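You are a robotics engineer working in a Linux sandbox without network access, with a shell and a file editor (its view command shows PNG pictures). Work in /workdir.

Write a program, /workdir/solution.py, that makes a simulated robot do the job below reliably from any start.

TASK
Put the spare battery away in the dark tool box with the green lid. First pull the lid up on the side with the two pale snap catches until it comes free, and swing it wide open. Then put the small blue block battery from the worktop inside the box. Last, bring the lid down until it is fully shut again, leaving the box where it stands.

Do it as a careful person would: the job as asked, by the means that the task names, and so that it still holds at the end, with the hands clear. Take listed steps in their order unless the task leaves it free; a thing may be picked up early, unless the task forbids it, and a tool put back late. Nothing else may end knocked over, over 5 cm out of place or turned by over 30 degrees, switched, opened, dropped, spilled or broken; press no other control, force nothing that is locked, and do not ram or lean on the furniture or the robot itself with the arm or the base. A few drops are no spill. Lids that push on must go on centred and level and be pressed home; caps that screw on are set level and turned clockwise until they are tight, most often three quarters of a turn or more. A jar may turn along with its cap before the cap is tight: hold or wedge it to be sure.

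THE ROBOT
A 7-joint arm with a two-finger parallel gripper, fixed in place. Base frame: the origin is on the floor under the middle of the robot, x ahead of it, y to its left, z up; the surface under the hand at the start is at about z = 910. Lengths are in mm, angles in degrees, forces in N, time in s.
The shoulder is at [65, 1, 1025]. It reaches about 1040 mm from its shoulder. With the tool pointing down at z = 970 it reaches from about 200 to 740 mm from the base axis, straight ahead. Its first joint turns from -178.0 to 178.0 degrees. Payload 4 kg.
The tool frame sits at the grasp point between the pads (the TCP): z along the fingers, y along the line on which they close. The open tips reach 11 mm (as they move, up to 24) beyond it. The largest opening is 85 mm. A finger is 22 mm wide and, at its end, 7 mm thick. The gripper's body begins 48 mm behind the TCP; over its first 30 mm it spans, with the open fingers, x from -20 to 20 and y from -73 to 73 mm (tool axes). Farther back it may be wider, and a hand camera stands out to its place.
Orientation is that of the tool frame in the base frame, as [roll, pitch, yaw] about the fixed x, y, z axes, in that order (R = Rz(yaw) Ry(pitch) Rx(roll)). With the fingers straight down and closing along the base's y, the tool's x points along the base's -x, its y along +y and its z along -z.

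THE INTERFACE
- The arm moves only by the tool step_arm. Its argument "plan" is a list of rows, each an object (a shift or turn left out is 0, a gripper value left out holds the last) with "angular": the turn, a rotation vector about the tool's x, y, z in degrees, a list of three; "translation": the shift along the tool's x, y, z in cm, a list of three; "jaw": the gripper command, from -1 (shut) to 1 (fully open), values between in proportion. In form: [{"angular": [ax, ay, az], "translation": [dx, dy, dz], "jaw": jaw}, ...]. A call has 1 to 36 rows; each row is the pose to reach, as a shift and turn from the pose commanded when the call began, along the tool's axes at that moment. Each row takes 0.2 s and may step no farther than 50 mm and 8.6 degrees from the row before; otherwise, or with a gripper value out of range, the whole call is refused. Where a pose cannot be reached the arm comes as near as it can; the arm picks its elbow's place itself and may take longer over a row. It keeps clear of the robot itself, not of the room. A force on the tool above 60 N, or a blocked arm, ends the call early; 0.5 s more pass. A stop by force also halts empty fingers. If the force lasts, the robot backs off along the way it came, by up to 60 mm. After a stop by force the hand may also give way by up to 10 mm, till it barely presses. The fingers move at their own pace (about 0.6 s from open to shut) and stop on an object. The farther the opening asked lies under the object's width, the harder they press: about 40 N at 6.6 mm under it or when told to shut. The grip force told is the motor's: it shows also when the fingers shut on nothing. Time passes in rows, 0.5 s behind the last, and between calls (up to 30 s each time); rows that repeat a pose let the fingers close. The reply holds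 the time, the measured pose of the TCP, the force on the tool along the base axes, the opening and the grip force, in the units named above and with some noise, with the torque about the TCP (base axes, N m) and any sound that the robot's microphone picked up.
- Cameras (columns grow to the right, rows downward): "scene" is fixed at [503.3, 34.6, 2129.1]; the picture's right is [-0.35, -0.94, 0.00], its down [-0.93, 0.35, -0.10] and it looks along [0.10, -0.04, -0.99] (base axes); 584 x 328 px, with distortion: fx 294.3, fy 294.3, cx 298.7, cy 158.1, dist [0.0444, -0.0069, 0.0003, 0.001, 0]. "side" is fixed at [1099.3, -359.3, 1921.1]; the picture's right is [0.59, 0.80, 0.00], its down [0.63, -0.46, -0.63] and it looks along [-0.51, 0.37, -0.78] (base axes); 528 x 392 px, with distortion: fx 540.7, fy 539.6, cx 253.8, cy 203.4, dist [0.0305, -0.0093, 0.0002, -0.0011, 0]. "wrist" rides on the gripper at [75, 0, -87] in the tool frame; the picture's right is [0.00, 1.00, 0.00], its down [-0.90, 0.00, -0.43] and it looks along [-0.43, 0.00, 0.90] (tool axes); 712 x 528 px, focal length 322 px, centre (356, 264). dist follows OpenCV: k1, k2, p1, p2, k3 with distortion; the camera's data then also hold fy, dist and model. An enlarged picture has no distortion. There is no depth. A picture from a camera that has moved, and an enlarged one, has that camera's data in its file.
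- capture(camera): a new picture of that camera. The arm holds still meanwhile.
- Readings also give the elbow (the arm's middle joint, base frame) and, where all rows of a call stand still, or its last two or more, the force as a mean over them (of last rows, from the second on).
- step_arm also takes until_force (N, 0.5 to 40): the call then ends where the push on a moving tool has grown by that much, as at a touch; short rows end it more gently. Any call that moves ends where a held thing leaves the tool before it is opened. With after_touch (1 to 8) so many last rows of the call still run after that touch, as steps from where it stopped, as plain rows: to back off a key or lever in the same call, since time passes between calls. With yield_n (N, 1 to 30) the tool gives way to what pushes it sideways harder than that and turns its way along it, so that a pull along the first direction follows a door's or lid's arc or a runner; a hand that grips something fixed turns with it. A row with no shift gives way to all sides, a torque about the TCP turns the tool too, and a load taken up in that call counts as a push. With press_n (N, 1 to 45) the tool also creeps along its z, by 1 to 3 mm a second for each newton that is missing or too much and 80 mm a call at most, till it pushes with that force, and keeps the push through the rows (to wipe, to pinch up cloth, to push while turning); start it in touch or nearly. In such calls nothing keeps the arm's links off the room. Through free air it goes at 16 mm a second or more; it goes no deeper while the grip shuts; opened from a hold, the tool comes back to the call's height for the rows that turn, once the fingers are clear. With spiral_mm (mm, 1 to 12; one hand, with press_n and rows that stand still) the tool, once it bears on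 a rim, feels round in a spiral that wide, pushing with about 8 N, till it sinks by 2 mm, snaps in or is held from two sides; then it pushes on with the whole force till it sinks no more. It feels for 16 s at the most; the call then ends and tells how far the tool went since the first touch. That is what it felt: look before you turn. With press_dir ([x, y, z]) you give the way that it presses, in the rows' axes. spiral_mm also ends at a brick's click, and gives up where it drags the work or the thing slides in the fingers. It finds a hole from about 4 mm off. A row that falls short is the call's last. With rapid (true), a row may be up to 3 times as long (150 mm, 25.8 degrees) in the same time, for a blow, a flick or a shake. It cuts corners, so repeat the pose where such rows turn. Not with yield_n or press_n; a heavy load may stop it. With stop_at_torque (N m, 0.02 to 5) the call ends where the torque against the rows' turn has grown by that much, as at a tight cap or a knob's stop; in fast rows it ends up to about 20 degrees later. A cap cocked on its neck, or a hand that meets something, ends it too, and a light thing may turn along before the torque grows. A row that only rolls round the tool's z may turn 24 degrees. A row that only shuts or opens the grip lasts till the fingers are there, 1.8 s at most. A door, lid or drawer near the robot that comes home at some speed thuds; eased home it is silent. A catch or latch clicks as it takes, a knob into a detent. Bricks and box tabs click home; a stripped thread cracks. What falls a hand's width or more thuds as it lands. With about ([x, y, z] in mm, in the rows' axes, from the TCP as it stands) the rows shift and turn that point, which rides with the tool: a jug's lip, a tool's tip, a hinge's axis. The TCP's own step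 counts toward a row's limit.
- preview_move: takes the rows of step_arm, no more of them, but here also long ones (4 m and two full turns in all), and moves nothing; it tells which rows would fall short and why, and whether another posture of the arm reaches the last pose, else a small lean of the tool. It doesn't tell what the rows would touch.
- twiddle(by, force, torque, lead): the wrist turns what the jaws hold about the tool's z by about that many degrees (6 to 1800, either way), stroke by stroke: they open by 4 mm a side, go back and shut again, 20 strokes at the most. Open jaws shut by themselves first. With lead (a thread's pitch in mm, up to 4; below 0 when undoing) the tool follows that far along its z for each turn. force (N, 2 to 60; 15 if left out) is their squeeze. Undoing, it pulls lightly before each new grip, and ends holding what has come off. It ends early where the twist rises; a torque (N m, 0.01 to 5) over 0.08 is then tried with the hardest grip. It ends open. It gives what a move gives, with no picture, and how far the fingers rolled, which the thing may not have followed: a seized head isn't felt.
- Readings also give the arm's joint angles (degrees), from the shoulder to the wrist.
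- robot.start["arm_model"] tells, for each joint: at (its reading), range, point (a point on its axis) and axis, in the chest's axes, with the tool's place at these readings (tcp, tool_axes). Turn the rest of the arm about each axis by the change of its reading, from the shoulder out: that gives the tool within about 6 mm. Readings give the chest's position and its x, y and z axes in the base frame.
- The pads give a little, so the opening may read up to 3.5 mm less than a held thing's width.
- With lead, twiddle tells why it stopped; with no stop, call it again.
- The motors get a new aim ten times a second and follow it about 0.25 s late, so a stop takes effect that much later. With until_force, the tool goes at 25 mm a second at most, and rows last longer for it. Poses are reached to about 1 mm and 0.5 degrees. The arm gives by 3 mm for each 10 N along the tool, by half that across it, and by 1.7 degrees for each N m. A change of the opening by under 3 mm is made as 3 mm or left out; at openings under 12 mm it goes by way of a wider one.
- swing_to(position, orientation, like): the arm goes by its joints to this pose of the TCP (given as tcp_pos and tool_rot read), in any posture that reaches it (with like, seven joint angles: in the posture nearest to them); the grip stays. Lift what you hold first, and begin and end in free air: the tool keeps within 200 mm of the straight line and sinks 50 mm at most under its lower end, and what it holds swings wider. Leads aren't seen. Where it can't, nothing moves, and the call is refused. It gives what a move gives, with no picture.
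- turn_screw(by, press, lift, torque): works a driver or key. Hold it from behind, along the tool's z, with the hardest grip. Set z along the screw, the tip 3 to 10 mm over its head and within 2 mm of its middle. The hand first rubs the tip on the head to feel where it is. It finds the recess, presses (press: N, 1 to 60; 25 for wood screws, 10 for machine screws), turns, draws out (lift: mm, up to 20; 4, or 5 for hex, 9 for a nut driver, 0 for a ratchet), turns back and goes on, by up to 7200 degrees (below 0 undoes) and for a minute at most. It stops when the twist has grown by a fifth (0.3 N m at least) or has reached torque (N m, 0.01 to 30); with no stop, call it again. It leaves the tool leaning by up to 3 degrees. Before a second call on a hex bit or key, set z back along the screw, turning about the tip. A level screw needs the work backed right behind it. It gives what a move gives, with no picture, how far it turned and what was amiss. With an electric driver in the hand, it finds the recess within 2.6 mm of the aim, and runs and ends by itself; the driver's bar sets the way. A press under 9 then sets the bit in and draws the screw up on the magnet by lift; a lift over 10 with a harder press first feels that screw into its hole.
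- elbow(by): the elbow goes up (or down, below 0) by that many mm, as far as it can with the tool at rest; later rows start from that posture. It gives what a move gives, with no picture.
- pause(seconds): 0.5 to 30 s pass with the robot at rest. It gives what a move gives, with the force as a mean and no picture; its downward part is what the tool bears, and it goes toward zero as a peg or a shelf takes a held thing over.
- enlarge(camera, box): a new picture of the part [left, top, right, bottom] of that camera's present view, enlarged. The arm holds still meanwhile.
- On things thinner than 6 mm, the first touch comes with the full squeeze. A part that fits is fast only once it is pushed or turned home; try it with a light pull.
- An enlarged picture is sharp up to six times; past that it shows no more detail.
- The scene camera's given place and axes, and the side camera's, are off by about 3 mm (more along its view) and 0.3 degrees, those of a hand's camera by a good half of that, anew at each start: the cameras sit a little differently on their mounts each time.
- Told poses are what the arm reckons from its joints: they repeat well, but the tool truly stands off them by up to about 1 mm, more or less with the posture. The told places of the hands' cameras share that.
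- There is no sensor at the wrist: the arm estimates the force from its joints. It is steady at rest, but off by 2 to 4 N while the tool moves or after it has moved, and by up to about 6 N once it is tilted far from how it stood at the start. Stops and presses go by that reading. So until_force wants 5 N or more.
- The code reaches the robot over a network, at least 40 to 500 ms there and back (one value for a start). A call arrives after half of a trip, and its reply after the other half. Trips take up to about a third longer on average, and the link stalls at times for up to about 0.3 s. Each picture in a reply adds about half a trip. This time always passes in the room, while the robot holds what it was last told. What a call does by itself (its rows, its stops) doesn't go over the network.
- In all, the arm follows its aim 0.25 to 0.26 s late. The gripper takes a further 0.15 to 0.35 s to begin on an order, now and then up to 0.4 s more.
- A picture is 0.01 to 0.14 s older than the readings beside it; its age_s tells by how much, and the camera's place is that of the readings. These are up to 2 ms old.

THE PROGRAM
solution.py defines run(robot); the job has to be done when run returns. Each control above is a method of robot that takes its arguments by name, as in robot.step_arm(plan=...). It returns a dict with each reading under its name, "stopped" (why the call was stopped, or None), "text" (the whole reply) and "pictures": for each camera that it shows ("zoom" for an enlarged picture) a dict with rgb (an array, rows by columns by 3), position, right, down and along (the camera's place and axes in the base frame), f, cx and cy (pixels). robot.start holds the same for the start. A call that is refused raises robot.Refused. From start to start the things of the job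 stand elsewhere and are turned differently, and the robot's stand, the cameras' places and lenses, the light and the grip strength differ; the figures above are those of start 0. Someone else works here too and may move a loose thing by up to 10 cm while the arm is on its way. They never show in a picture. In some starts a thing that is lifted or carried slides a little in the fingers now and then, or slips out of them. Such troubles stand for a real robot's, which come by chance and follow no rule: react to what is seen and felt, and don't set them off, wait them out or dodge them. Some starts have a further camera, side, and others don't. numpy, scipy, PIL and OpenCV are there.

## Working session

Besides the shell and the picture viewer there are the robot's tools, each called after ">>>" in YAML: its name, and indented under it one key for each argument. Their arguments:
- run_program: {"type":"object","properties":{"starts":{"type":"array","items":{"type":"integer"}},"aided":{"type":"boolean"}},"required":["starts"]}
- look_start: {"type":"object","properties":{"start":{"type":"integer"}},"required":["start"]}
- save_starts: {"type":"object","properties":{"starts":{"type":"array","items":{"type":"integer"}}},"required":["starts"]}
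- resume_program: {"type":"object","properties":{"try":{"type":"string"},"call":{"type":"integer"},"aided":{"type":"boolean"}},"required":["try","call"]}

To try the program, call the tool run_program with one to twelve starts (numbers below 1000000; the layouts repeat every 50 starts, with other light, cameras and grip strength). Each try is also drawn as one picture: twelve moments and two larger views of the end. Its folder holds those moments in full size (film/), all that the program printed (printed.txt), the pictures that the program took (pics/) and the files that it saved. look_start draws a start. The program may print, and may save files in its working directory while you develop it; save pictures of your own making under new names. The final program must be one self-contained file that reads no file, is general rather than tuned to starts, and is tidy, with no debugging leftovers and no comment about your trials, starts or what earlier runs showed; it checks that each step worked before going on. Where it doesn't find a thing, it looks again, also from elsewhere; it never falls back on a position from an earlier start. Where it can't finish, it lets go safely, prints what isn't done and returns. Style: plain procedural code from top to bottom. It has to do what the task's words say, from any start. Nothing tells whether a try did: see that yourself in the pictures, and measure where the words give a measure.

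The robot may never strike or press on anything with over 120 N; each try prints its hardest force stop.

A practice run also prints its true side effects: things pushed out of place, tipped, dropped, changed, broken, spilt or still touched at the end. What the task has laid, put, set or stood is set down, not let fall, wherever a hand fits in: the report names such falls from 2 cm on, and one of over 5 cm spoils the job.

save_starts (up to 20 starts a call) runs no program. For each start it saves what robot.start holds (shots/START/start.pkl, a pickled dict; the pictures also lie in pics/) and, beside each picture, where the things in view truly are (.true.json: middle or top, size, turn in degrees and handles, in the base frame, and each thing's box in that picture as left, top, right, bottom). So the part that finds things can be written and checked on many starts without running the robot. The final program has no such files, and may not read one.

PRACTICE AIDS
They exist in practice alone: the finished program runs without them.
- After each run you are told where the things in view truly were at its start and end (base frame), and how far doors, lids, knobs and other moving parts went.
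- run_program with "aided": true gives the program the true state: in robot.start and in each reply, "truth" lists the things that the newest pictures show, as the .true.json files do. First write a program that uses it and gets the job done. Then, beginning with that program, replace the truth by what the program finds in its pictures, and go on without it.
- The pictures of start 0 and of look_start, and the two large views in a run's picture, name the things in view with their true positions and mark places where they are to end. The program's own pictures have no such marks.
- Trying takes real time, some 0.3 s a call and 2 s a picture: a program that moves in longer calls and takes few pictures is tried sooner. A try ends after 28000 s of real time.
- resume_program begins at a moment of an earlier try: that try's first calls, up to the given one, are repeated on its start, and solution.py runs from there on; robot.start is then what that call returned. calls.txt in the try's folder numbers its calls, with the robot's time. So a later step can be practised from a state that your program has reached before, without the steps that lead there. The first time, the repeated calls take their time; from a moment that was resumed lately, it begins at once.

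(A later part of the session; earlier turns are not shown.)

```bash
cd /workdir && cat src/g_job.py; cat dev/trace.py dev/trace2.py dev/tr.sh dev/final.sh
```

```text
# ---------------------------------------------------------------- finding things

def survey(job):
    """Finds the kitchen roll and the box from high up, from several places if need be."""
    for swivel in (0, -20, 25, -35, 0):
        travel(job, SURVEY + swivel * np.eye(7)[0])
        pictures = [snapshot(job), snapshot(job, "scene")]
        roll, box = see_roll(pictures), see_shut_box(pictures)
        if roll is not None and box is not None:
            job["roll"], job["box"], job["fits"] = roll, box, [box]
            return True
    return False


def look_at_box(job, lean):
    """Measures the box and its lid from above, leaning so far toward its +y side; gives the picture.

    The fits that agree since the box was last touched are averaged.
    """
    box = job["box"]
    corners = on_lid(box, np.array(list(itertools.product((-200, 200), (-FACE, FACE), (RIM, LID_TOP)))))
    picture = look(job, corners, 450, Z + lean * box_frame(box)[1][:, 1])
    seen = see_box(picture, box)
    if seen is None:
        return None
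    job["fits"] = [fit for fit in job["fits"] if box_change(fit, seen) < 12] + [seen]
    job["box"] = np.mean(job["fits"], axis=0)
    return picture


def find_catches(job):
    """Turns the box frame so that its y points to the side with the two pale catches."""
    nearer = np.sign(box_frame(job["box"])[1][:, 1] @ (0.6 * Y - X))
    votes = 0
    for side in (1, -1, 1, 1, -1, 1):
        picture = look_at_box(job, side * nearer)
        votes += 0 if picture is None else catch_votes(picture, job["box"])
        if abs(votes) > 0.8:
            break
    job["box"][2] += 180 * (votes < 0)
    return abs(votes) > 0.2


def check_box(job):
    """Finds out where box and lid now stand: roughly from overhead before the arm moves, then closely."""
    for lean in (0.6, 0, 1, -0.5):
        rough = moved_box(snapshot(job, "scene"), job["box"])
        job["box"] = job["box"] if rough is None else rough
        if look_at_box(job, lean) is not None:
            return True
    return False


def find_battery(job):
    """Looks for the battery where it was last, then all round the box. Gives its pose and the picture."""
    origin, axes = box_frame(job["box"])
    front = job["roll"][0] - 250
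    around = [[front, 150], [front, -150], [front + 200, 150],
              *(origin[:2] + across * axes[:2, 1] for across in (200, -200, 0)),
              [front, 450], [front + 250, 450], [front + 100, job["roll"][1] + 80]]
    likely = spot_battery(job, snapshot(job, "scene"))[0], job["battery"]
    aims = [(place, 240) for place in likely if place is not None]
    for aim, distance in aims + [(np.append(place, WORKTOP), 480) for place in around]:
        for _ in range(3):
            picture = look(job, aim, distance, Z)
            (aim, outline), distance = spot_battery(job, picture), 240
            if aim is None:
                break
            job["battery"] = aim
            near = np.linalg.norm(aim - picture["position"]) < (620 if in_box(job["box"], aim) else 400)
            battery = near and unhidden(picture, outline).all() and see_battery(job, picture)
            if battery:
                return battery, picture
    return None, None


def free_spots(job, battery):
    """Bare places on the worktop that the open lid does not overhang, each with its cost."""
    origin, _ = box_frame(job["box"])
    picture = look(job, battery["foot"] + 80 * unit((battery["foot"] - origin) * (1, 1, 0) - 150 * X), 480, Z)
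    feet = battery["foot"] * (1, 1, 0) + WORKTOP * Z + np.mgrid[-300:301:30, -300:301:30, 0:1].reshape(3, -1).T
    ground = feet[:, None] + np.mgrid[-56:57:4, -56:57:4, 0:1].reshape(3, -1).T
    column = feet[:, None] + np.arange(40, 340, 30)[:, None] * Z
    room = np.minimum(box_gap(job["box"], WIDE, column), room_gap(job, column + 100 * Z)).min(1)
    bare = unhidden(picture, project(picture, ground)).all(1) & ~dark(picture, ground).any(1)
    costs = np.linalg.norm(feet - battery["foot"], axis=1) / 40 + (130 - room).clip(0) / 4
    costs += (120 - worktop_margin(job, feet)).clip(0) / 10
    usable = bare & (room > 60) & (worktop_margin(job, feet) > 50)
    return np.column_stack([feet, costs])[usable]


# ---------------------------------------------------------------- the lid

def follow_lid(job, grip, start, end):
    """Takes the hand round the hinge, slowly at both ends; one that only cages the lip stops at any resistance."""
    way = np.sign(end - start) * min(5, abs(end - start) / 3)
    stop = {"until_force": 25} if grip["shut"] else {}
    for first, last, pace in ((start, start + way, 4), (start + way, end - way, 15), (end - way, end, 3)):
        angles = np.linspace(first, last, int(abs(last - first) / 3) + 2)[1:]
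        if not move(job, [grip_pose(job["box"], grip, angle) for angle in angles], pace, **stop):
            return False
    return True


def hand_angle(job, grip):
    """The lid's angle that goes with the way the hand now stands in this grip."""
    swung = box_frame(job["box"])[1].T @ job["pose"][1] @ grip["pose"][1].T
    return np.degrees(np.arctan2(swung[2, 1], swung[1, 1]))


def press_home(job, grip):
    """Presses the gripped lid on to the box; tells whether it went all the way down."""
    level = grip_pose(job["box"], grip, 0)
    move(job, [grip_pose(job["box"], grip, 5 * SHUT)], 2, until_force=14)
    lowest = job["reply"]["tcp_pos"][2]
    move(job, [level], 3)
    return lowest < level[0][2] + 0.5


def swing_lid(job, grip, joints, end):
    """Grips the lid, takes it to the angle and lets it go; tells whether the hand felt nothing amiss."""
    box, start = job["box"], job["box"][3]
    set_opening(job, grip["open"])
    if not travel(job, joints) or moved_box(snapshot(job, "scene"), box) is not None:
        return False
    if grip["on lip"]:
        # The lip is shallow: aim a little past it, so that the fingers come right up to the lid's wall.
        box[:2] -= min(3 + job["misses"], 6) * lid_frame(box, start)[1][:2, 1]
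    aim = grip_pose(box, grip, start)
    move(job, [aim], 3, until_force=14)
    held = np.linalg.norm(job["pose"][0] - aim[0]) < 6 and -4 < set_opening(job, grip["shut"]) - grip["width"] < 7
    job["click"], job["fits"] = False, []
    swung = held and follow_lid(job, grip, start, end)
    if held and not swung and job["width"] > grip["width"] - 4:
        follow_lid(job, grip, hand_angle(job, grip), start)
    seated = swung and (end != SHUT or job["click"] or press_home(job, grip))
    angle = hand_angle(job, grip)
    set_opening(job, grip["open"])
    move(job, [grip_pose(box, grip, angle, 1)], 4)
    box[3] = max(angle, 0)
    if swung and not grip["on lip"]:
        print("The lip could not be used, so the lid was moved by its carrying handle.")
    return swung and (seated or job["click"])


def plan_lid(job, end):
    """One grip for the whole way if there is a good one, else one as far as the angle at which the lid stands."""
    start, middle = job["box"][3], job["balance"]
    whole = plan_swing(job, start, end)
    if not (whole and whole[0] >= 5) and min(start, end) + 10 < middle < max(start, end) - 10:
        first, second = plan_swing(job, start, middle), plan_swing(job, middle, end)
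        if first and second and (not whole or min(first[0], second[0]) > whole[0] + 3):
            return first[1], first[2], middle
    return whole and (whole[1], whole[2], end)


def lid_is_open(job):
    return job["box"][3] > widest_angle(job) - 7


def note_miss(job, grip):
    """Makes a grip that did not work, and less so its like, a poorer choice for the next attempt."""
    print("An attempt to move the lid did not work.")
    job["misses"] += 1
    for other in job["grips"]:
        other["cost"] += 4 * (other is grip) + 5 * (other["on lip"] == grip["on lip"])


def work_lid(job, shut):
    """Opens the lid wide or shuts it, and goes on until a look confirms it."""
    for _ in range(8):
        plan = plan_lid(job, SHUT if shut else widest_angle(job) - 2)
        reached = plan[2] if plan and swing_lid(job, *plan) else None
        if not check_box(job):
            break
        if (reached == SHUT and job["box"][3] == 0) if shut else lid_is_open(job):
            return True
        if plan and abs(job["box"][3] - plan[2]) > 15:
            note_miss(job, plan[0])
        if reached is None:
            look_at_box(job, 0)
        elif reached == job["balance"]:
            job["balance"] -= np.clip((job["box"][3] - reached) / 10, -2, 2)
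    return False


# ---------------------------------------------------------------- the battery

def lift_inward(job, above):
    """Lifts the load just over the trivets and takes it in from the worktop's edge, or else to the pose above."""
    (place, axes), shape, best = job["pose"], moving_shape(job), (-np.inf, [above])
    slanting = max(90 - worktop_margin(job, place), 0)
    for bearing, stretch in itertools.product(range(-120, 121, 30), (0, 35, 70, 105)):
        way = place + 44 * Z + np.linspace(0, stretch, 8)[:, None] * heading(bearing)
        knee = way[0] + min(stretch, slanting) * heading(bearing)
        score = min(worktop_margin(job, way[-1]), 130) - stretch / 5
        if score <= best[0]:
            continue
        joints, reached = inverse(job["arm"], (way, axes), np.tile(job["joints"], (8, 1)), 8)
        rising = np.linspace(place, knee, 6)[1:, None] + shape @ axes.T
        if (reached.all() and posture_gap(job, joints, shape)[0].min() > 12
                and box_gap(job["box"], job["box"][3], rising).min() > 6):
            best = score, [(knee, axes), (way[-1], axes)]
    move(job, best[1], 8)


def pick_up(job, battery, grasp, joints):
    """Takes the battery and lifts it, after a last look to see that it still lies as it did."""
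    set_opening(job, grasp["open"])
    if not travel(job, joints):
        return False
    picture = snapshot(job)
    place, seen = spot_battery(job, picture)[0], see_battery(job, picture) or battery
    if (place is None or np.linalg.norm((place - battery["foot"])[:2]) > 20
            or seen["size"][2] != battery["size"][2] or seen["foot"][2] != battery["foot"][2]
            or abs((seen["yaw"] - battery["yaw"] + 90) % 180 - 90) > 12):
        return False
    battery = seen
    above, near, aim = (battery_pose(battery["foot"], grasp["height"], grasp["width"], grasp["bearing"],
                                     grasp["pitch"], back) for back in (80, 35, 0))
    if move(job, [above, near], 15):
        move(job, [aim], 3, until_force=10)
    if np.linalg.norm(job["pose"][0] - aim[0]) < 8 and -4.5 < set_opening(job, 0) - grasp["width"] < 5:
        job["load"] = (battery_corners(battery) - aim[0]) @ aim[1]
        lift_inward(job, above)
    else:
        set_opening(job, grasp["open"])
    if job["load"] is None and job["pose"][0][2] < near[0][2]:
        move(job, [near], 8)
    return job["load"] is not None


def lower_and_release(job, grasp, pose):
    """Lowers the battery till it is felt to rest at about this pose and lets it go; tells whether it did."""
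    above, (place, axes) = job["pose"], pose
    move(job, [(place - 22 * axes[:, 2], axes)], 12)
    for _ in range(3):
        if job["load"] is not None and (place - job["pose"][0]) @ axes[:, 2] > 10:
            move(job, [(place + 6 * axes[:, 2], axes)], 2, until_force=8)
    laid, job["load"] = job["load"] is not None, None
    set_opening(job, grasp["open"])
    move(job, [above], 10)
    return laid


def carry_battery(job, battery, plan, spots):
    """Takes the battery to the best of the spots, or else puts it back; tells whether it was set down."""
    _, grasp, joints, foreseen = plan
    pick_up(job, battery, grasp, joints)
    for places in (spots, spots, np.array([[*battery["foot"], 0]])):
        onward = job["load"] is not None and (plan_setting_down(job, grasp, places) or foreseen)
        if onward and travel(job, onward[3]):
            job["battery"] = onward[1]
            return lower_and_release(job, grasp, onward[2][-1])
    return False


def stow_battery(job):
    """Opens the lid and lays the battery in the box. Gives what is not done, if anything."""
    laid, shifts = False, 0
    for attempts_left in range(14, -1, -1):
        battery, picture = find_battery(job)
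        if battery is None:
            # If it was let go at rest in the box and shows nowhere else, the box hides it.
            return None if laid and in_box(job["box"], job["battery"]) else "the battery was not found"
        inside = in_box(job["box"], battery["foot"])
        if (inside and laid) or not attempts_left:
            break
        opened = job if lid_is_open(job) else dict(job, box=np.append(job["box"][:3], widest_angle(job)))
        spots = box_spots(opened)
        if spots is None:
            return "the arm cannot reach into the open box"
        plan = plan_picking(opened, battery, picture, spots) or plan_picking(opened, battery, picture, spots)
        if not plan and (inside or shifts == 5):
            break
        if not plan:
            # With the lid open the battery cannot be taken from where it lies, so it first goes to a free place.
            if job["box"][3] > 0 and not work_lid(job, shut=True):
                return "the lid could not be taken out of the way of the battery"
            spots, shifts = free_spots(job, battery), shifts + 1
            plan = plan_picking(job, battery, picture, spots)
        elif not lid_is_open(job):
            if not work_lid(job, shut=False):
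                return "the lid could not be opened"
            continue
        laid = plan and carry_battery(job, battery, plan, spots)
        if job["load"] is not None:
            return "the battery could not be brought to the box"
        if laid and job["battery"][2] > BOX_FLOOR and in_box(job["box"], job["battery"]):
            print("The arm does not reach the box's floor, so the battery was let go a little above it.")
    return None if inside else "the battery is not in the box"


def let_go(job):
    """Puts down what the hand still holds, straight below, and draws the hand back."""
    above = job["pose"]
    if job["load"] is not None:
        move(job, [(above[0] * (1, 1, 0) + WORKTOP * Z, above[1])], 4, until_force=8)
        job["load"] = None
    set_opening(job, min(job["width"] + 18, 85))
    move(job, [above], 10)
    travel(job, SURVEY)


def do_job(job):
    """Does the steps in their order. Gives what is not done, if anything."""
    place, axes = job["pose"]
    move(job, [(place + 60 * Z, turn(Y, -8) @ axes), (place + 170 * Z, turn(Y, -35) @ axes)], 30)
    if not survey(job):
        return "the tool box was not found"
    if not find_catches(job):
        return "the side with the catches was not found"
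    undone = stow_battery(job)
    if undone:
        return undone
    return None if work_lid(job, shut=True) else "the battery is in the box, but the lid is not shut"


def run(robot):
    job = {"robot": robot, "arm": read_arm(robot.start), "dice": np.random.default_rng(0), "grips": lid_grips(),
           "roll": None, "box": None, "fits": [], "battery": None, "load": None, "click": False,
           "balance": BALANCE, "misses": 0}
    note(job, robot.start)
    try:
        undone = do_job(job)
    except robot.Refused as refusal:
        undone = f"the robot refused a move ({refusal})"
    let_go(job)
    print(f"Not done: {undone}." if undone else "Done: the battery is in the tool box and the lid is shut.")


# ---- development tracing
import pickle,time as _t
np.set_printoptions(precision=1,suppress=True,linewidth=200)
_J={}; _LOG=[]; _OUT=open('trace.txt','w')
def _p(*a): print(*a,file=_OUT,flush=True)
def _short(v):
        if 'rgb' in v: return '<pic>'
        if 'robot' in v: return ''
        if 'name' in v: return str(v['name'])
        return '{'+' '.join(f'{k}={_short(x)}' for k,x in v.items())+'}'
    if isinstance(v,np.ndarray): return str(v) if v.size<=7 else '<arr>'
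    if isinstance(v,(list,tuple)): return '('+' '.join(_short(x) for x in v)+')' if len(v)<=4 else f'<{len(v)}>'
    if isinstance(v,(float,np.floating)): return f'{v:.1f}'
    return str(v)
def _truth(job):
    if 'truth' not in job['robot'].start: return ''
    th={t['name']:t for t in job['robot'].capture(camera='scene')['truth']}
    return 'TRUE lid %s box %s %s bat %s'%(th.get('tool box lid',{}).get('now'),th.get('tool box',{}).get('centre'),th.get('tool box',{}).get('yaw'),[th.get('new battery',{}).get(k) for k in('centre','yaw','tilt')])
_depth=[0]
def _wrap(name,tr=False,args=True):
    f=globals()[name]
    def g(*a,**k):
        t=_t.process_time(); _depth[0]+=1
        try: r=f(*a,**k)
        finally: _depth[0]-=1
        job=a[0] if isinstance(a[0],dict) and 'robot' in a[0] else None
        _p(' '*_depth[0]+name,_short(a) if args else '','->',_short(r),f'[{_t.process_time()-t:.1f}s]',('box %s'%job['box']+' '+_truth(job)) if tr else '')
        return r
    globals()[name]=g
for _n in 'box_spots see_box see_shut_box see_roll catch_votes moved_box see_battery plan_picking plan_lid plan_swing free_spots hand_angle'.split(): _wrap(_n)
for _n in 'swing_lid check_box find_battery pick_up lower_and_release work_lid find_catches'.split(): _wrap(_n,True,False)
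_travel=travel
def travel(job,goal):
    n=_J.get('n',0); r=_travel(job,goal); _p(' '*_depth[0]+'travel',r,_J['n']-n,'calls',job['pose'][0],goal.round()); return r
_note=note
def note(job,reply,aim=None):
    _note(job,reply,aim); _J['n']=_J.get('n',0)+1; tx=reply.get('text','')
    extra=' | '.join(l for l in tx.split('\n') if l.split(':')[0] not in ('time_s','tcp_pos','tool_rot','wrist_force','ft_torque','width','gripper_force','joint angles','elbow','chest position','chest axes','mean force',"joints allow a turn about the tool's z of") and l.strip())
    if _J['n']>1 and (reply.get('stopped') or extra or reply['gripper_force']>3): _p(' '*_depth[0]+'   . t',reply['time_s'],reply['tcp_pos'],'w',reply['width'],'F',reply['wrist_force'],reply.get('stopped') or '',extra[:200])
_snapshot=snapshot
def snapshot(job,camera='wrist'):
    pic=_snapshot(job,camera); _LOG.append(dict(pic=dict(pic),camera=camera,box=None if job['box'] is None else job['box'].copy(),roll=job['roll'],pose=job['pose'])); _p(' '*_depth[0]+'picture',len(_LOG)-1,camera); return pic
_run=run
def run(robot):
    try: _run(robot)
    finally: pickle.dump(_LOG,open('out.pkl','wb'))
_sg=span_grip
def span_grip(tilt,flip): return dict(_sg(tilt,flip),name=('span',tilt,flip))
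_lg,_hg=lip_grip,handle_grip
def lip_grip(side,slant,dip,flip,shift): return dict(_lg(side,slant,dip,flip,shift),name=(side*slant,dip,flip,shift))
def handle_grip(lean,tilt,flip): return dict(_hg(lean,tilt,flip),name=('handle',lean,tilt,flip))

_swing=swing
def swing(job,joints):
    before=job['joints'].copy(); r=_swing(job,joints); rp=job['reply']
    _p('      swing',r,before.round(),'->',joints.round(),'got',job['joints'].round(),'F',rp['wrist_force'],rp.get('stopped') or '',_truth(job)[:60])
    return r
#!/bin/bash
# brief view of traces
for d in "$@"; do echo "== $d"; grep -E 'swing_lid|plan_lid|pick_up|lower_and|stopped|reach|heard|left the|see_b.*-> None|travel False|free_spots|moved_box.*-> \[' $d/trace.txt | sed -E 's/; the commanded pose.*//; s/ \[[0-9.]+s\]//; s/, 971.0//; s/\.0\b//g; s/ +/ /g; s/\(<pic> [^)]*\)//; s/^( ?pick_up -> \w+|lower_and_release -> \w+).* bat /\1 /; s/(swing_lid.*) bat .*/\1/; s/plan_lid \( [-0-9.]+\) -> \((\([^)]*\)) \[.*\]/plan \1/; s/stopped in row ([0-9]+): the force on the tool changed.*/touch r\1/; s/the held thing left the tool.*/SLIP/' | cut -c1-${W:-130}; done
#!/bin/bash
cd /workdir
python3 - <<'PY'
import glob
open('solution.py','w').write('\n\n\n'.join(open(f).read().strip('\n') for f in sorted(glob.glob('src/*.py')))+'\n')
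PY
```

```bash
cd /workdir && ls runs/057_start140 runs/057_start140/pics; cat runs/057_start140/printed.txt | tail; cut -c1-200 runs/057_start140/trace.txt | tail -120
```

```text
runs/057_start140:
calls.txt
film
film.png
out.pkl
pics
printed.txt
solution.py
trace.txt

runs/057_start140/pics:
000_scene.json
000_scene.png
000_side.json
000_side.png
000_wrist.json
000_wrist.png
017_wrist.json
017_wrist.png
019_scene.json
019_scene.png
026_wrist.json
026_wrist.png
033_wrist.json
033_wrist.png
039_wrist.json
039_wrist.png
042_scene.json
042_scene.png
048_wrist.json
048_wrist.png
060_scene.json
060_scene.png
071_scene.json
071_scene.png
078_wrist.json
078_wrist.png
090_scene.json
090_scene.png
100_scene.json
100_scene.png
120_wrist.json
120_wrist.png
122_scene.json
122_scene.png
127_wrist.json
127_wrist.png
138_wrist.json
138_wrist.png
146_scene.json
146_scene.png
149_wrist.json
149_wrist.png
153_wrist.json
153_wrist.png
168_scene.json
168_scene.png
171_wrist.json
171_wrist.png
193_scene.json
193_scene.png
195_wrist.json
195_wrist.png
197_scene.json
197_scene.png
199_wrist.json
199_wrist.png
201_scene.json
201_scene.png
203_wrist.json
203_wrist.png
205_scene.json
205_scene.png
207_wrist.json
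207_wrist.png
Not done: the battery is in the box, but the lid is not shut.
  hand_angle ( (60, 0, 1, 14)) -> 103.0 [0.0s] 
 swing_lid  -> True [2.3s] box [ 510.4 -132.6  258.1  103. ] 
  picture 11 scene
  moved_box (<pic> [ 510.4 -132.6  258.1  103. ]) -> None [0.0s] 
      swing True [ 81.  50. 126.  90.   6.  80. -68.] -> [ 86.  56. 139.  86.  -4.  90. -86.] got [ 86.  56. 139.  86.  -4.  90. -86.] F [0.0, 2.8, -0.4]  
      swing True [ 86.  56. 139.  86.  -4.  90. -86.] -> [  92.   62.  153.   81.  -14.  100. -104.] got [  93.   61.  152.   81.  -13.  100. -105.] F [0.0, 1.1, -0.9]  
      swing False [  93.   61.  152.   81.  -13.  100. -105.] -> [  97.   68.  167.   76.  -24.  111. -122.] got [ 108.   64.  155.   76.  -14.  105. -135.] F [0.1, 1.0, -2.0]  
      swing False [ 108.   64.  155.   76.  -14.  105. -135.] -> [  97.   68.  167.   76.  -24.  111. -122.] got [ 108.   64.  155.   76.  -14.  105. -135.] F [0.5, 1.0, -1.7]  
      swing False [ 108.   64.  155.   76.  -14.  105. -135.] -> [  97.   68.  167.   76.  -24.  111. -122.] got [ 107.   64.  154.   76.  -14.  106. -135.] F [0.4, 0.5, -1.7]  
      swing False [ 107.   64.  154.   76.  -14.  106. -135.] -> [  97.   68.  167.   76.  -24.  111. -122.] got [ 107.   64.  155.   76.  -14.  106. -135.] F [-0.5, 0.3, -1.2]  
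      swing False [ 107.   64.  155.   76.  -14.  106. -135.] -> [  97.   68.  167.   76.  -24.  111. -122.] got [ 107.   64.  155.   76.  -14.  106. -135.] F [0.1, 1.1, -0.5]  
      swing False [ 107.   64.  155.   76.  -14.  106. -135.] -> [  97.   68.  167.   76.  -24.  111. -122.] got [ 107.   64.  155.   76.  -14.  106. -135.] F [0.0, 0.2, -1.0]  
  travel False 8 calls [ 242.8  135.6 1315. ] [  97.   68.  167.   76.  -24.  111. -122.]
  picture 12 wrist
  see_box (<pic> [ 510.4 -132.6  258.1  103. ]) -> [ 508.  -127.6  258.2  105. ] [0.2s] 
 check_box  -> True [0.8s] box [ 508.  -127.6  258.2  105. ] 
work_lid  -> True [21.1s] box [ 508.  -127.6  258.2  105. ] 
 picture 13 scene
      swing True [ 107.   64.  155.   76.  -14.  106. -135.] -> [ 103.   56.  131.   77.  -20.  101. -112.] got [ 104.   55.  130.   77.  -19.  101. -113.] F [-0.4, 0.5, -0.7]  
      swing True [ 104.   55.  130.   77.  -19.  101. -113.] -> [ 99.  48. 108.  78. -26.  97. -88.] got [100.  47. 107.  78. -24.  96. -89.] F [-0.6, -0.3, 0.0]  
      swing True [100.  47. 107.  78. -24.  96. -89.] -> [ 95.  40.  85.  79. -31.  93. -64.] got [ 95.  40.  85.  78. -31.  93. -64.] F [-0.7, -1.3, -0.8]  
 travel True 3 calls [ 371.4  328.4 1063.5] [ 95.  40.  85.  79. -31.  93. -64.]
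 picture 14 wrist
 see_battery ( <pic>) -> {foot=[419.3 267.8 910. ] yaw=178.2 size=[45.5 26.  17. ]} [0.1s] 
find_battery  -> ({foot=[419.3 267.8 910. ] yaw=178.2 size=[45.5 26.  17. ]} <pic>) [0.3s] box [ 508.  -127.6  258.2  105. ] 
box_spots () -> <arr> [0.8s] 
plan_picking ( {foot=[419.3 267.8 910. ] yaw=178.2 size=[45.5 26.  17. ]} <pic> <arr>) -> (57.9 {width=26.0 height=17.0 open=44.0 bearing=178.2 pitch=15} [ 25.7  33.1  -6.9  68.8  -4.5  90.9 146.8] (3
      swing True [ 95.  40.  85.  79. -31.  93. -64.] -> [ 84.  38.  69.  77. -27.  94. -27.] got [ 83.  37.  66.  77. -25.  93. -28.] F [-1.2, -0.1, -0.2]  
      swing True [ 83.  37.  66.  77. -25.  93. -28.] -> [ 73.  36.  53.  75. -23.  94.  11.] got [ 72.  36.  52.  75. -22.  94.  10.] F [-0.7, 0.0, 0.7]  
      swing True [ 72.  36.  52.  75. -22.  94.  10.] -> [ 61.  34.  37.  73. -18.  95.  49.] got [ 62.  34.  38.  73. -19.  95.  49.] F [-0.7, -1.0, -1.4]  
      swing True [ 62.  34.  38.  73. -19.  95.  49.] -> [ 49.  34.  22.  71. -14.  93.  81.] got [ 51.  34.  25.  71. -15.  94.  83.] F [-1.0, 0.3, 0.4]  
      swing True [ 51.  34.  25.  71. -15.  94.  83.] -> [ 37.  33.   8.  70.  -9.  92. 114.] got [ 38.  33.   8.  70.  -9.  92. 114.] F [-0.5, -0.2, 0.1]  
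      swing True [ 38.  33.   8.  70.  -9.  92. 114.] -> [ 26.  33.  -7.  69.  -4.  91. 147.] got [ 25.  33.  -8.  69.  -4.  91. 146.] F [-1.4, -0.6, -0.5]  
 travel True 6 calls [ 445.3  267.  1015.9] [ 26.  33.  -7.  69.  -4.  91. 147.]
 picture 15 wrist
 see_battery ( <pic>) -> {foot=[420.2 270.2 910. ] yaw=178.1 size=[45.5 26.  17. ]} [0.1s] 
    . t 278.3 [425.8, 269.9, 938.6] w 0.0 F [0.3, 0.0, 0.2]  
pick_up  -> False [1.3s] box [ 508.  -127.6  258.2  105. ] 
 picture 16 scene
      swing True [ 25.  34. -10.  76.  -3.  83. 146.] -> [ 22.  24.   3.  73.  -5.  85. 112.] got [ 23.  24.   5.  73.  -6.  85. 113.] F [-0.6, -2.0, -0.3]  
 travel True 1 calls [ 494.3  185.9 1063.3] [ 22.  24.   3.  73.  -5.  85. 112.]
 picture 17 wrist
 see_battery ( <pic>) -> {foot=[459.  226.4 910. ] yaw=174.5 size=[45.5 26.  17. ]} [0.1s] 
find_battery  -> ({foot=[459.  226.4 910. ] yaw=174.5 size=[45.5 26.  17. ]} <pic>) [0.3s] box [ 508.  -127.6  258.2  105. ] 
box_spots () -> <arr> [0.7s] 
plan_picking ( {foot=[459.  226.4 910. ] yaw=174.5 size=[45.5 26.  17. ]} <pic> <arr>) -> (58.5 {width=26.0 height=17.0 open=44.0 bearing=174.5 pitch=15} [ 20.1  35.   -5.6  65.3  -4.4  92.8 149.7] (3
      swing True [ 23.  24.   4.  73.  -6.  85. 113.] -> [ 20.  35.  -6.  65.  -4.  93. 150.] got [ 19.  35.  -7.  65.  -3.  93. 149.] F [-0.8, -2.0, 1.2]  
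 travel True 1 calls [ 485.   223.9 1015.9] [ 20.  35.  -6.  65.  -4.  93. 150.]
 picture 18 wrist
 see_battery ( <pic>) -> {foot=[458.1 226.1 910. ] yaw=174.3 size=[45.5 26.  17. ]} [0.1s] 
    . t 307.1 [463.1, 225.4, 938.6] w 26.0 F [-0.5, 0.1, -0.3]  
    . t 309.6 [463.2, 225.3, 983.2] w 26.0 F [-0.4, -1.3, -1.7]  
pick_up  -> True [0.1s] box [ 508.  -127.6  258.2  105. ] 
   . t 314.6 [522.0, 163.5, 1079.7] w 26.0 F [0.0, -1.2, -2.3]  
      swing True [ 19.  34.  -9.  74.  -3.  85. 148.] -> [  6.  29.  -6.  65. -15.  92. 137.] got [  6.  29.  -5.  65. -15.  92. 137.] F [0.0, -1.2, -2.3]  
   . t 316.6 [538.4, 31.2, 1108.9] w 26.0 F [-0.8, -1.5, -0.9]  
      swing True [  6.  29.  -5.  65. -15.  92. 137.] -> [-10.  28.  -9.  60. -11.  98. 149.] got [-10.  28.  -8.  60. -11.  98. 149.] F [-0.8, -1.5, -0.9]  
   . t 318.8 [507.1, -166.8, 1087.2] w 26.0 F [-0.9, -1.9, -1.2]  
      swing True [-10.  28.  -8.  60. -11.  98. 149.] -> [-29.  31.  -3.  59.  -9. 101. 133.] got [-30.  31.  -4.  59.  -9. 101. 133.] F [-0.9, -1.9, -1.2]  
travel True 3 calls [ 507.1 -166.6 1087.6] [-29.  31.  -3.  59.  -9. 101. 133.]
    . t 321.9 [496.4, -134.6, 963.8] w 26.0 F [-0.5, -1.5, -0.7]  
    . t 326.1 [494.8, -129.6, 942.3] w 26.0 F [-1.0, -1.9, 1.2] stopped in row 15: the force on the tool changed by as much as was asked; the commanded pose now lies on the row's line, as far along as
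lower_and_release  -> True [0.0s] box [ 508.  -127.6  258.2  105. ] 
 picture 19 scene
      swing True [-30.  31.  -6.  59.  -8. 100. 132.] -> [-26.  31. -11.  61.   3.  93. 154.] got [-26.  31. -11.  61.   4.  93. 154.] F [-0.7, -1.2, -0.5]  
 travel True 1 calls [ 531.2 -160.3 1068.9] [-26.  31. -11.  61.   3.  93. 154.]
 picture 20 wrist
 see_battery ( <pic>) -> {foot=[ 494.3 -121.5  914. ] yaw=-72.1 size=[45.5 26.  17. ]} [0.1s] 
find_battery  -> ({foot=[ 494.3 -121.5  914. ] yaw=-72.1 size=[45.5 26.  17. ]} <pic>) [0.3s] box [ 508.  -127.6  258.2  105. ] 
  plan_swing ( 105.0 -0.7) -> (-25.5 ('handle', -55, 0, 1) [-104.7   36.8  -16.4  131.8  134.  -100.5   86.5]) [7.1s] 
  plan_swing ( 105.0 69.0) -> (14.6 (60, 0, 1, 14) [-109.8  -60.7  -43.6   89.9  -10.9   80.6  -51.9]) [3.4s] 
  plan_swing ( 69.0 -0.7) -> (-14.6 ('span', 4, 1) [  95.5   32.6  161.2  117.7  111.   -61.3 -109.3]) [4.9s] 
 plan_lid ( -0.7) -> ((60, 0, 1, 14) [-109.8  -60.7  -43.6   89.9  -10.9   80.6  -51.9] 69.0) [15.4s] 
      swing True [-26.  31. -11.  61.   3.  93. 154.] -> [-38.  24. -18.  65.   3.  91. 126.] got [-38.  24. -18.  65.   3.  91. 126.] F [-1.2, -2.3, -1.5]  
      swing True [-38.  24. -18.  65.   3.  91. 126.] -> [-51.  17. -25.  68.   3.  88.  98.] got [-50.  17. -24.  68.   2.  88.  98.] F [-0.5, -1.4, -0.4]  
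      swing True [-50.  17. -24.  68.   2.  88.  98.] -> [-63.  10. -32.  71.   2.  86.  70.] got [-60.   9. -28.  71.   1.  86.  71.] F [-0.9, -1.2, -2.0]  
      swing True [-60.   9. -28.  71.   1.  86.  71.] -> [-75.   3. -39.  74.   2.  83.  42.] got [-65.   2. -27.  75.   1.  83.  43.] F [-0.9, -1.1, -1.6]  
      swing True [-65.   2. -27.  75.   1.  83.  43.] -> [-87.  -4. -46.  78.   1.  80.  15.] got [-80.  -4. -39.  78.   2.  81.  13.] F [-0.6, -0.6, -0.5]  
      swing True [-80.  -4. -39.  78.   2.  81.  13.] -> [-93. -18. -46.  80.  -3.  79.   5.] got [-92. -18. -46.  80.  -3.  79.   4.] F [0.4, -0.8, -1.2]  
      swing True [-92. -18. -46.  80.  -3.  79.   4.] -> [-99. -31. -46.  82.  -8.  77.  -5.] got [-98. -31. -47.  82.  -7.  77.  -5.] F [0.1, 0.1, 0.2]  
      swing True [-98. -31. -47.  82.  -7.  77.  -5.] -> [-104.  -46.  -45.   86.   -9.   79.  -28.] got [-101.  -43.  -47.   86.   -5.   78.  -33.] F [-0.6, 0.4, 0.6]  
      swing False [-101.  -43.  -47.   86.   -5.   78.  -33.] -> [-110.  -61.  -44.   90.  -11.   81.  -52.] got [-92. -39. -68.  90.  21.  83. -87.] F [0.3, 1.8, 0.6]  
      swing True [-92. -39. -68.  90.  21.  83. -87.] -> [-100.  -49.  -57.   87.    8.   83.  -75.] got [-100.  -49.  -57.   87.    7.   83.  -75.] F [-0.6, 1.3, -0.8]  
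      swing False [-100.  -49.  -57.   87.    7.   83.  -75.] -> [-105.  -55.  -50.   89.   -2.   82.  -64.] got [-99. -48. -57.  88.   8.  82. -74.] F [-0.8, 2.1, 0.9]  
      swing False [-99. -48. -57.  88.   8.  82. -74.] -> [-105.  -55.  -50.   89.   -2.   81.  -63.] got [-100.  -49.  -57.   89.    7.   82.  -72.] F [-0.5, 1.5, -0.1]  
      swing False [-100.  -49.  -57.   89.    7.   82.  -72.] -> [-105.  -55.  -50.   90.   -2.   81.  -62.] got [-99. -49. -57.  89.   7.  82. -72.] F [0.0, 2.2, 0.4]  
      swing True [-99. -49. -57.  89.   7.  82. -72.] -> [-105.  -55.  -50.   90.   -2.   81.  -62.] got [-100.  -49.  -56.   90.    6.   81.  -71.] F [-0.3, 1.9, 1.1]  
      swing False [-100.  -49.  -56.   90.    6.   81.  -71.] -> [-110.  -61.  -44.   90.  -11.   81.  -52.] got [-100.  -50.  -57.   89.    7.   80.  -71.] F [-0.8, 2.8, -0.3]  
      swing True [-100.  -50.  -57.   89.    7.   80.  -71.] -> [-105.  -55.  -50.   90.   -2.   80.  -61.] got [-100.  -50.  -56.   90.    6.   80.  -70.] F [0.5, 3.0, 0.5]  
      swing False [-100.  -50.  -56.   90.    6.   80.  -70.] -> [-110.  -61.  -44.   90.  -11.   81.  -52.] got [-100.  -50.  -56.   90.    6.   79.  -70.] F [0.2, 2.7, 0.0]  
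  travel False 17 calls [ 334.2  -98.2 1272.5] [-110.  -61.  -44.   90.  -11.   81.  -52.]
 swing_lid  -> False [3.7s] box [ 508.  -127.6  258.2  105. ] 
  picture 21 scene
  moved_box (<pic> [ 508.  -127.6  258.2  105. ]) -> None [0.0s] 
  picture 22 wrist
  see_box (<pic> [ 508.  -127.6  258.2  105. ]) -> None [0.2s] 
  picture 23 scene
  moved_box (<pic> [ 508.  -127.6  258.2  105. ]) -> None [0.0s] 
  picture 24 wrist
  see_box (<pic> [ 508.  -127.6  258.2  105. ]) -> None [0.2s] 
  picture 25 scene
  moved_box (<pic> [ 508.  -127.6  258.2  105. ]) -> None [0.0s] 
  picture 26 wrist
  see_box (<pic> [ 508.  -127.6  258.2  105. ]) -> None [0.2s] 
  picture 27 scene
  moved_box (<pic> [ 508.  -127.6  258.2  105. ]) -> None [0.0s] 
  picture 28 wrist
  see_box (<pic> [ 508.  -127.6  258.2  105. ]) -> None [0.2s] 
 check_box  -> False [2.3s] box [ 508.  -127.6  258.2  105. ] 
work_lid  -> False [21.3s] box [ 508.  -127.6  258.2  105. ] 
      swing True [-100.  -50.  -56.   90.    6.   79.  -70.] -> [-100.  -37.  -65.   82.   11.   76.  -56.] got [-100.  -38.  -64.   82.   10.   77.  -55.] F [-0.2, 1.5, -1.0]  
      swing True [-100.  -38.  -64.   82.   10.   77.  -55.] -> [-99. -29. -73.  84.  17.  79. -46.] got [-99. -30. -73.  84.  16.  79. -45.] F [0.4, 1.7, -0.3]  
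      swing True [-99. -30. -73.  84.  16.  79. -45.] -> [-98. -21. -82.  85.  23.  81. -37.] got [-98. -22. -80.  85.  22.  81. -36.] F [-0.1, 2.2, 0.5]  
      swing True [-98. -22. -80.  85.  22.  81. -36.] -> [-82. -18. -67.  81.  18.  86. -29.] got [-82. -17. -67.  81.  19.  86. -29.] F [-0.2, 0.1, -0.1]  
      swing True [-82. -17. -67.  81.  19.  86. -29.] -> [-67. -14. -51.  77.  14.  90. -20.] got [-65. -13. -51.  77.  15.  91. -22.] F [0.0, 0.7, 0.2]  
      swing True [-65. -13. -51.  77.  15.  91. -22.] -> [-51. -10. -36.  73.   9.  95. -12.] got [-51. -10. -36.  73.   9.  95. -12.] F [-0.7, -1.4, -0.2]  
      swing True [-51. -10. -36.  73.   9.  95. -12.] -> [-36. -11. -24.  68.   6.  92.  -8.] got [-38. -11. -25.  68.   5.  92.  -8.] F [-0.5, -1.7, -1.2]  
      swing True [-38. -11. -25.  68.   5.  92.  -8.] -> [-21. -11. -12.  63.   3.  89.  -4.] got [-22. -11. -13.  63.   3.  89.  -4.] F [-1.2, -1.4, -0.8]  
      swing True [-22. -11. -13.  63.   3.  89.  -4.] -> [ -6. -12.   0.  58.   0.  86.   0.] got [ -6. -12.  -0.  58.  -0.  86.   0.] F [-1.2, -1.9, -0.2]  
travel True 9 calls [ 426.8  -37.1 1447.7] [ -6. -12.   0.  58.   0.  86.   0.]
```

```bash
cd /workdir && cp -r src src_v5 && cat dev/off.py dev/sw.py dev/q11.py; ls dev | head -80
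```

```text
import glob,pickle,json,time,sys,os
for f in sorted(glob.glob(os.environ.get('SRC','/workdir/src')+'/*.py')): exec(compile(open(f).read(),f,'exec'))
exec(open('/workdir/dev/aid.py').read())
_sg=span_grip
def span_grip(tilt,flip): return dict(_sg(tilt,flip),name=('span',tilt,flip))
_lg,_hg=lip_grip,handle_grip
def lip_grip(side,slant,dip,flip,shift): return dict(_lg(side,slant,dip,flip,shift),name=(side*slant,dip,flip,shift))
def handle_grip(lean,tilt,flip): return dict(_hg(lean,tilt,flip),name=('handle',lean,tilt,flip))
def loadpic(p):
    d=json.load(open(p+'.json')); d['rgb']=cv2.imread(p+'.png')[...,::-1]
    return {k:np.array(v) if isinstance(v,list) else v for k,v in d.items()}
def things(i):
    T={}
    for f in glob.glob(f'/workdir/shots/{i}/pics/*.true.json'):
        for t in json.load(open(f))['things']: T[t['name']]=t
    return T
def mkjob(i,box,roll):
    s=pickle.load(open(f'/workdir/shots/{i}/start.pkl','rb')); arm=read_arm(s); p,R,_,_=forward(arm,SURVEY[None])
    return dict(arm=arm,joints=SURVEY.copy(),pose=(p[0],R[0]),dice=np.random.default_rng(0),box=np.array(box,float),roll=np.array(roll,float),load=None,width=44,balance=BALANCE,grips=lid_grips(),fits=[])
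import re,sys,numpy as np
np.set_printoptions(precision=0,suppress=True,linewidth=200)
def swings(d):
    for l in open(d+'/trace.txt'):
        m=re.match(r' +swing (\w+) \[(.*?)\] -> \[(.*?)\] got \[(.*?)\]',l)
        if m: yield m[1]=='True',*(np.array(m[k].split(),float) for k in (2,3,4))
if __name__=='__main__':
  for d in sys.argv[1:]:
    S=list(swings(d)); print(d,len(S))
    for k,(ok,a,b,g) in enumerate(S):
        if np.abs(b-g).max()>4: print(k,ok,a,b,g-b)
exec(open('/workdir/dev/off.py').read())
LAY=pickle.load(open('/workdir/dev/lay50.pkl','rb'))
for i in range(int(sys.argv[1]),50,2):
    b,r,_,_=LAY[i]; job=mkjob(i,b,r); end=widest_angle(job)-2; out=[]
    for a,e in ((0,end),(end+2,SHUT)):
        job['box'][3]=a
        while job['box'][3]!=e:
            p=plan_lid(job,e)
            if not p: out.append('NONE'); break
            out.append(str(p[0]['name']).replace(' ','').replace(',-35.0','')+'>%d'%p[2]); job['box'][3]=p[2]
    print(i,*out,flush=True)
a.png
aid.py
avg.py
b.png
bat.py
bc.pkl
bc.py
bt.py
bundle.py
bundle2.py
c1.txt
c2.txt
cal.py
catchrows.pkl
cov.py
cover.py
cs.py
cv2x.py
cv3.py
data.py
e1.py
e2.py
e3.py
e4.py
e5.py
e6.py
e7.py
e8.py
e9.py
f1.py
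fake.py
feas.py
final.sh
g1.py
g2.py
gr.py
grid.py
kin.py
l50.py
lay40.pkl
lay50.pkl
layouts.pkl
lib.py
lipviews.png
m_scene0.png
m_scene1.png
m_side0.png
mk.sh
mkt.sh
mont.py
ns.py
off.py
offs.py
ov.py
plan0.py
ptest.py
q1.py
q10.py
q11.py
q12.py
q13.py
q2.py
q3.py
q4.py
q5.py
q6.py
q7.py
q8.py
q9.py
rect.py
rt.py
rt2.py
s1.py
shape.py
show.py
span.py
summ.py
sw.py
sw2.py
sw3.py
```

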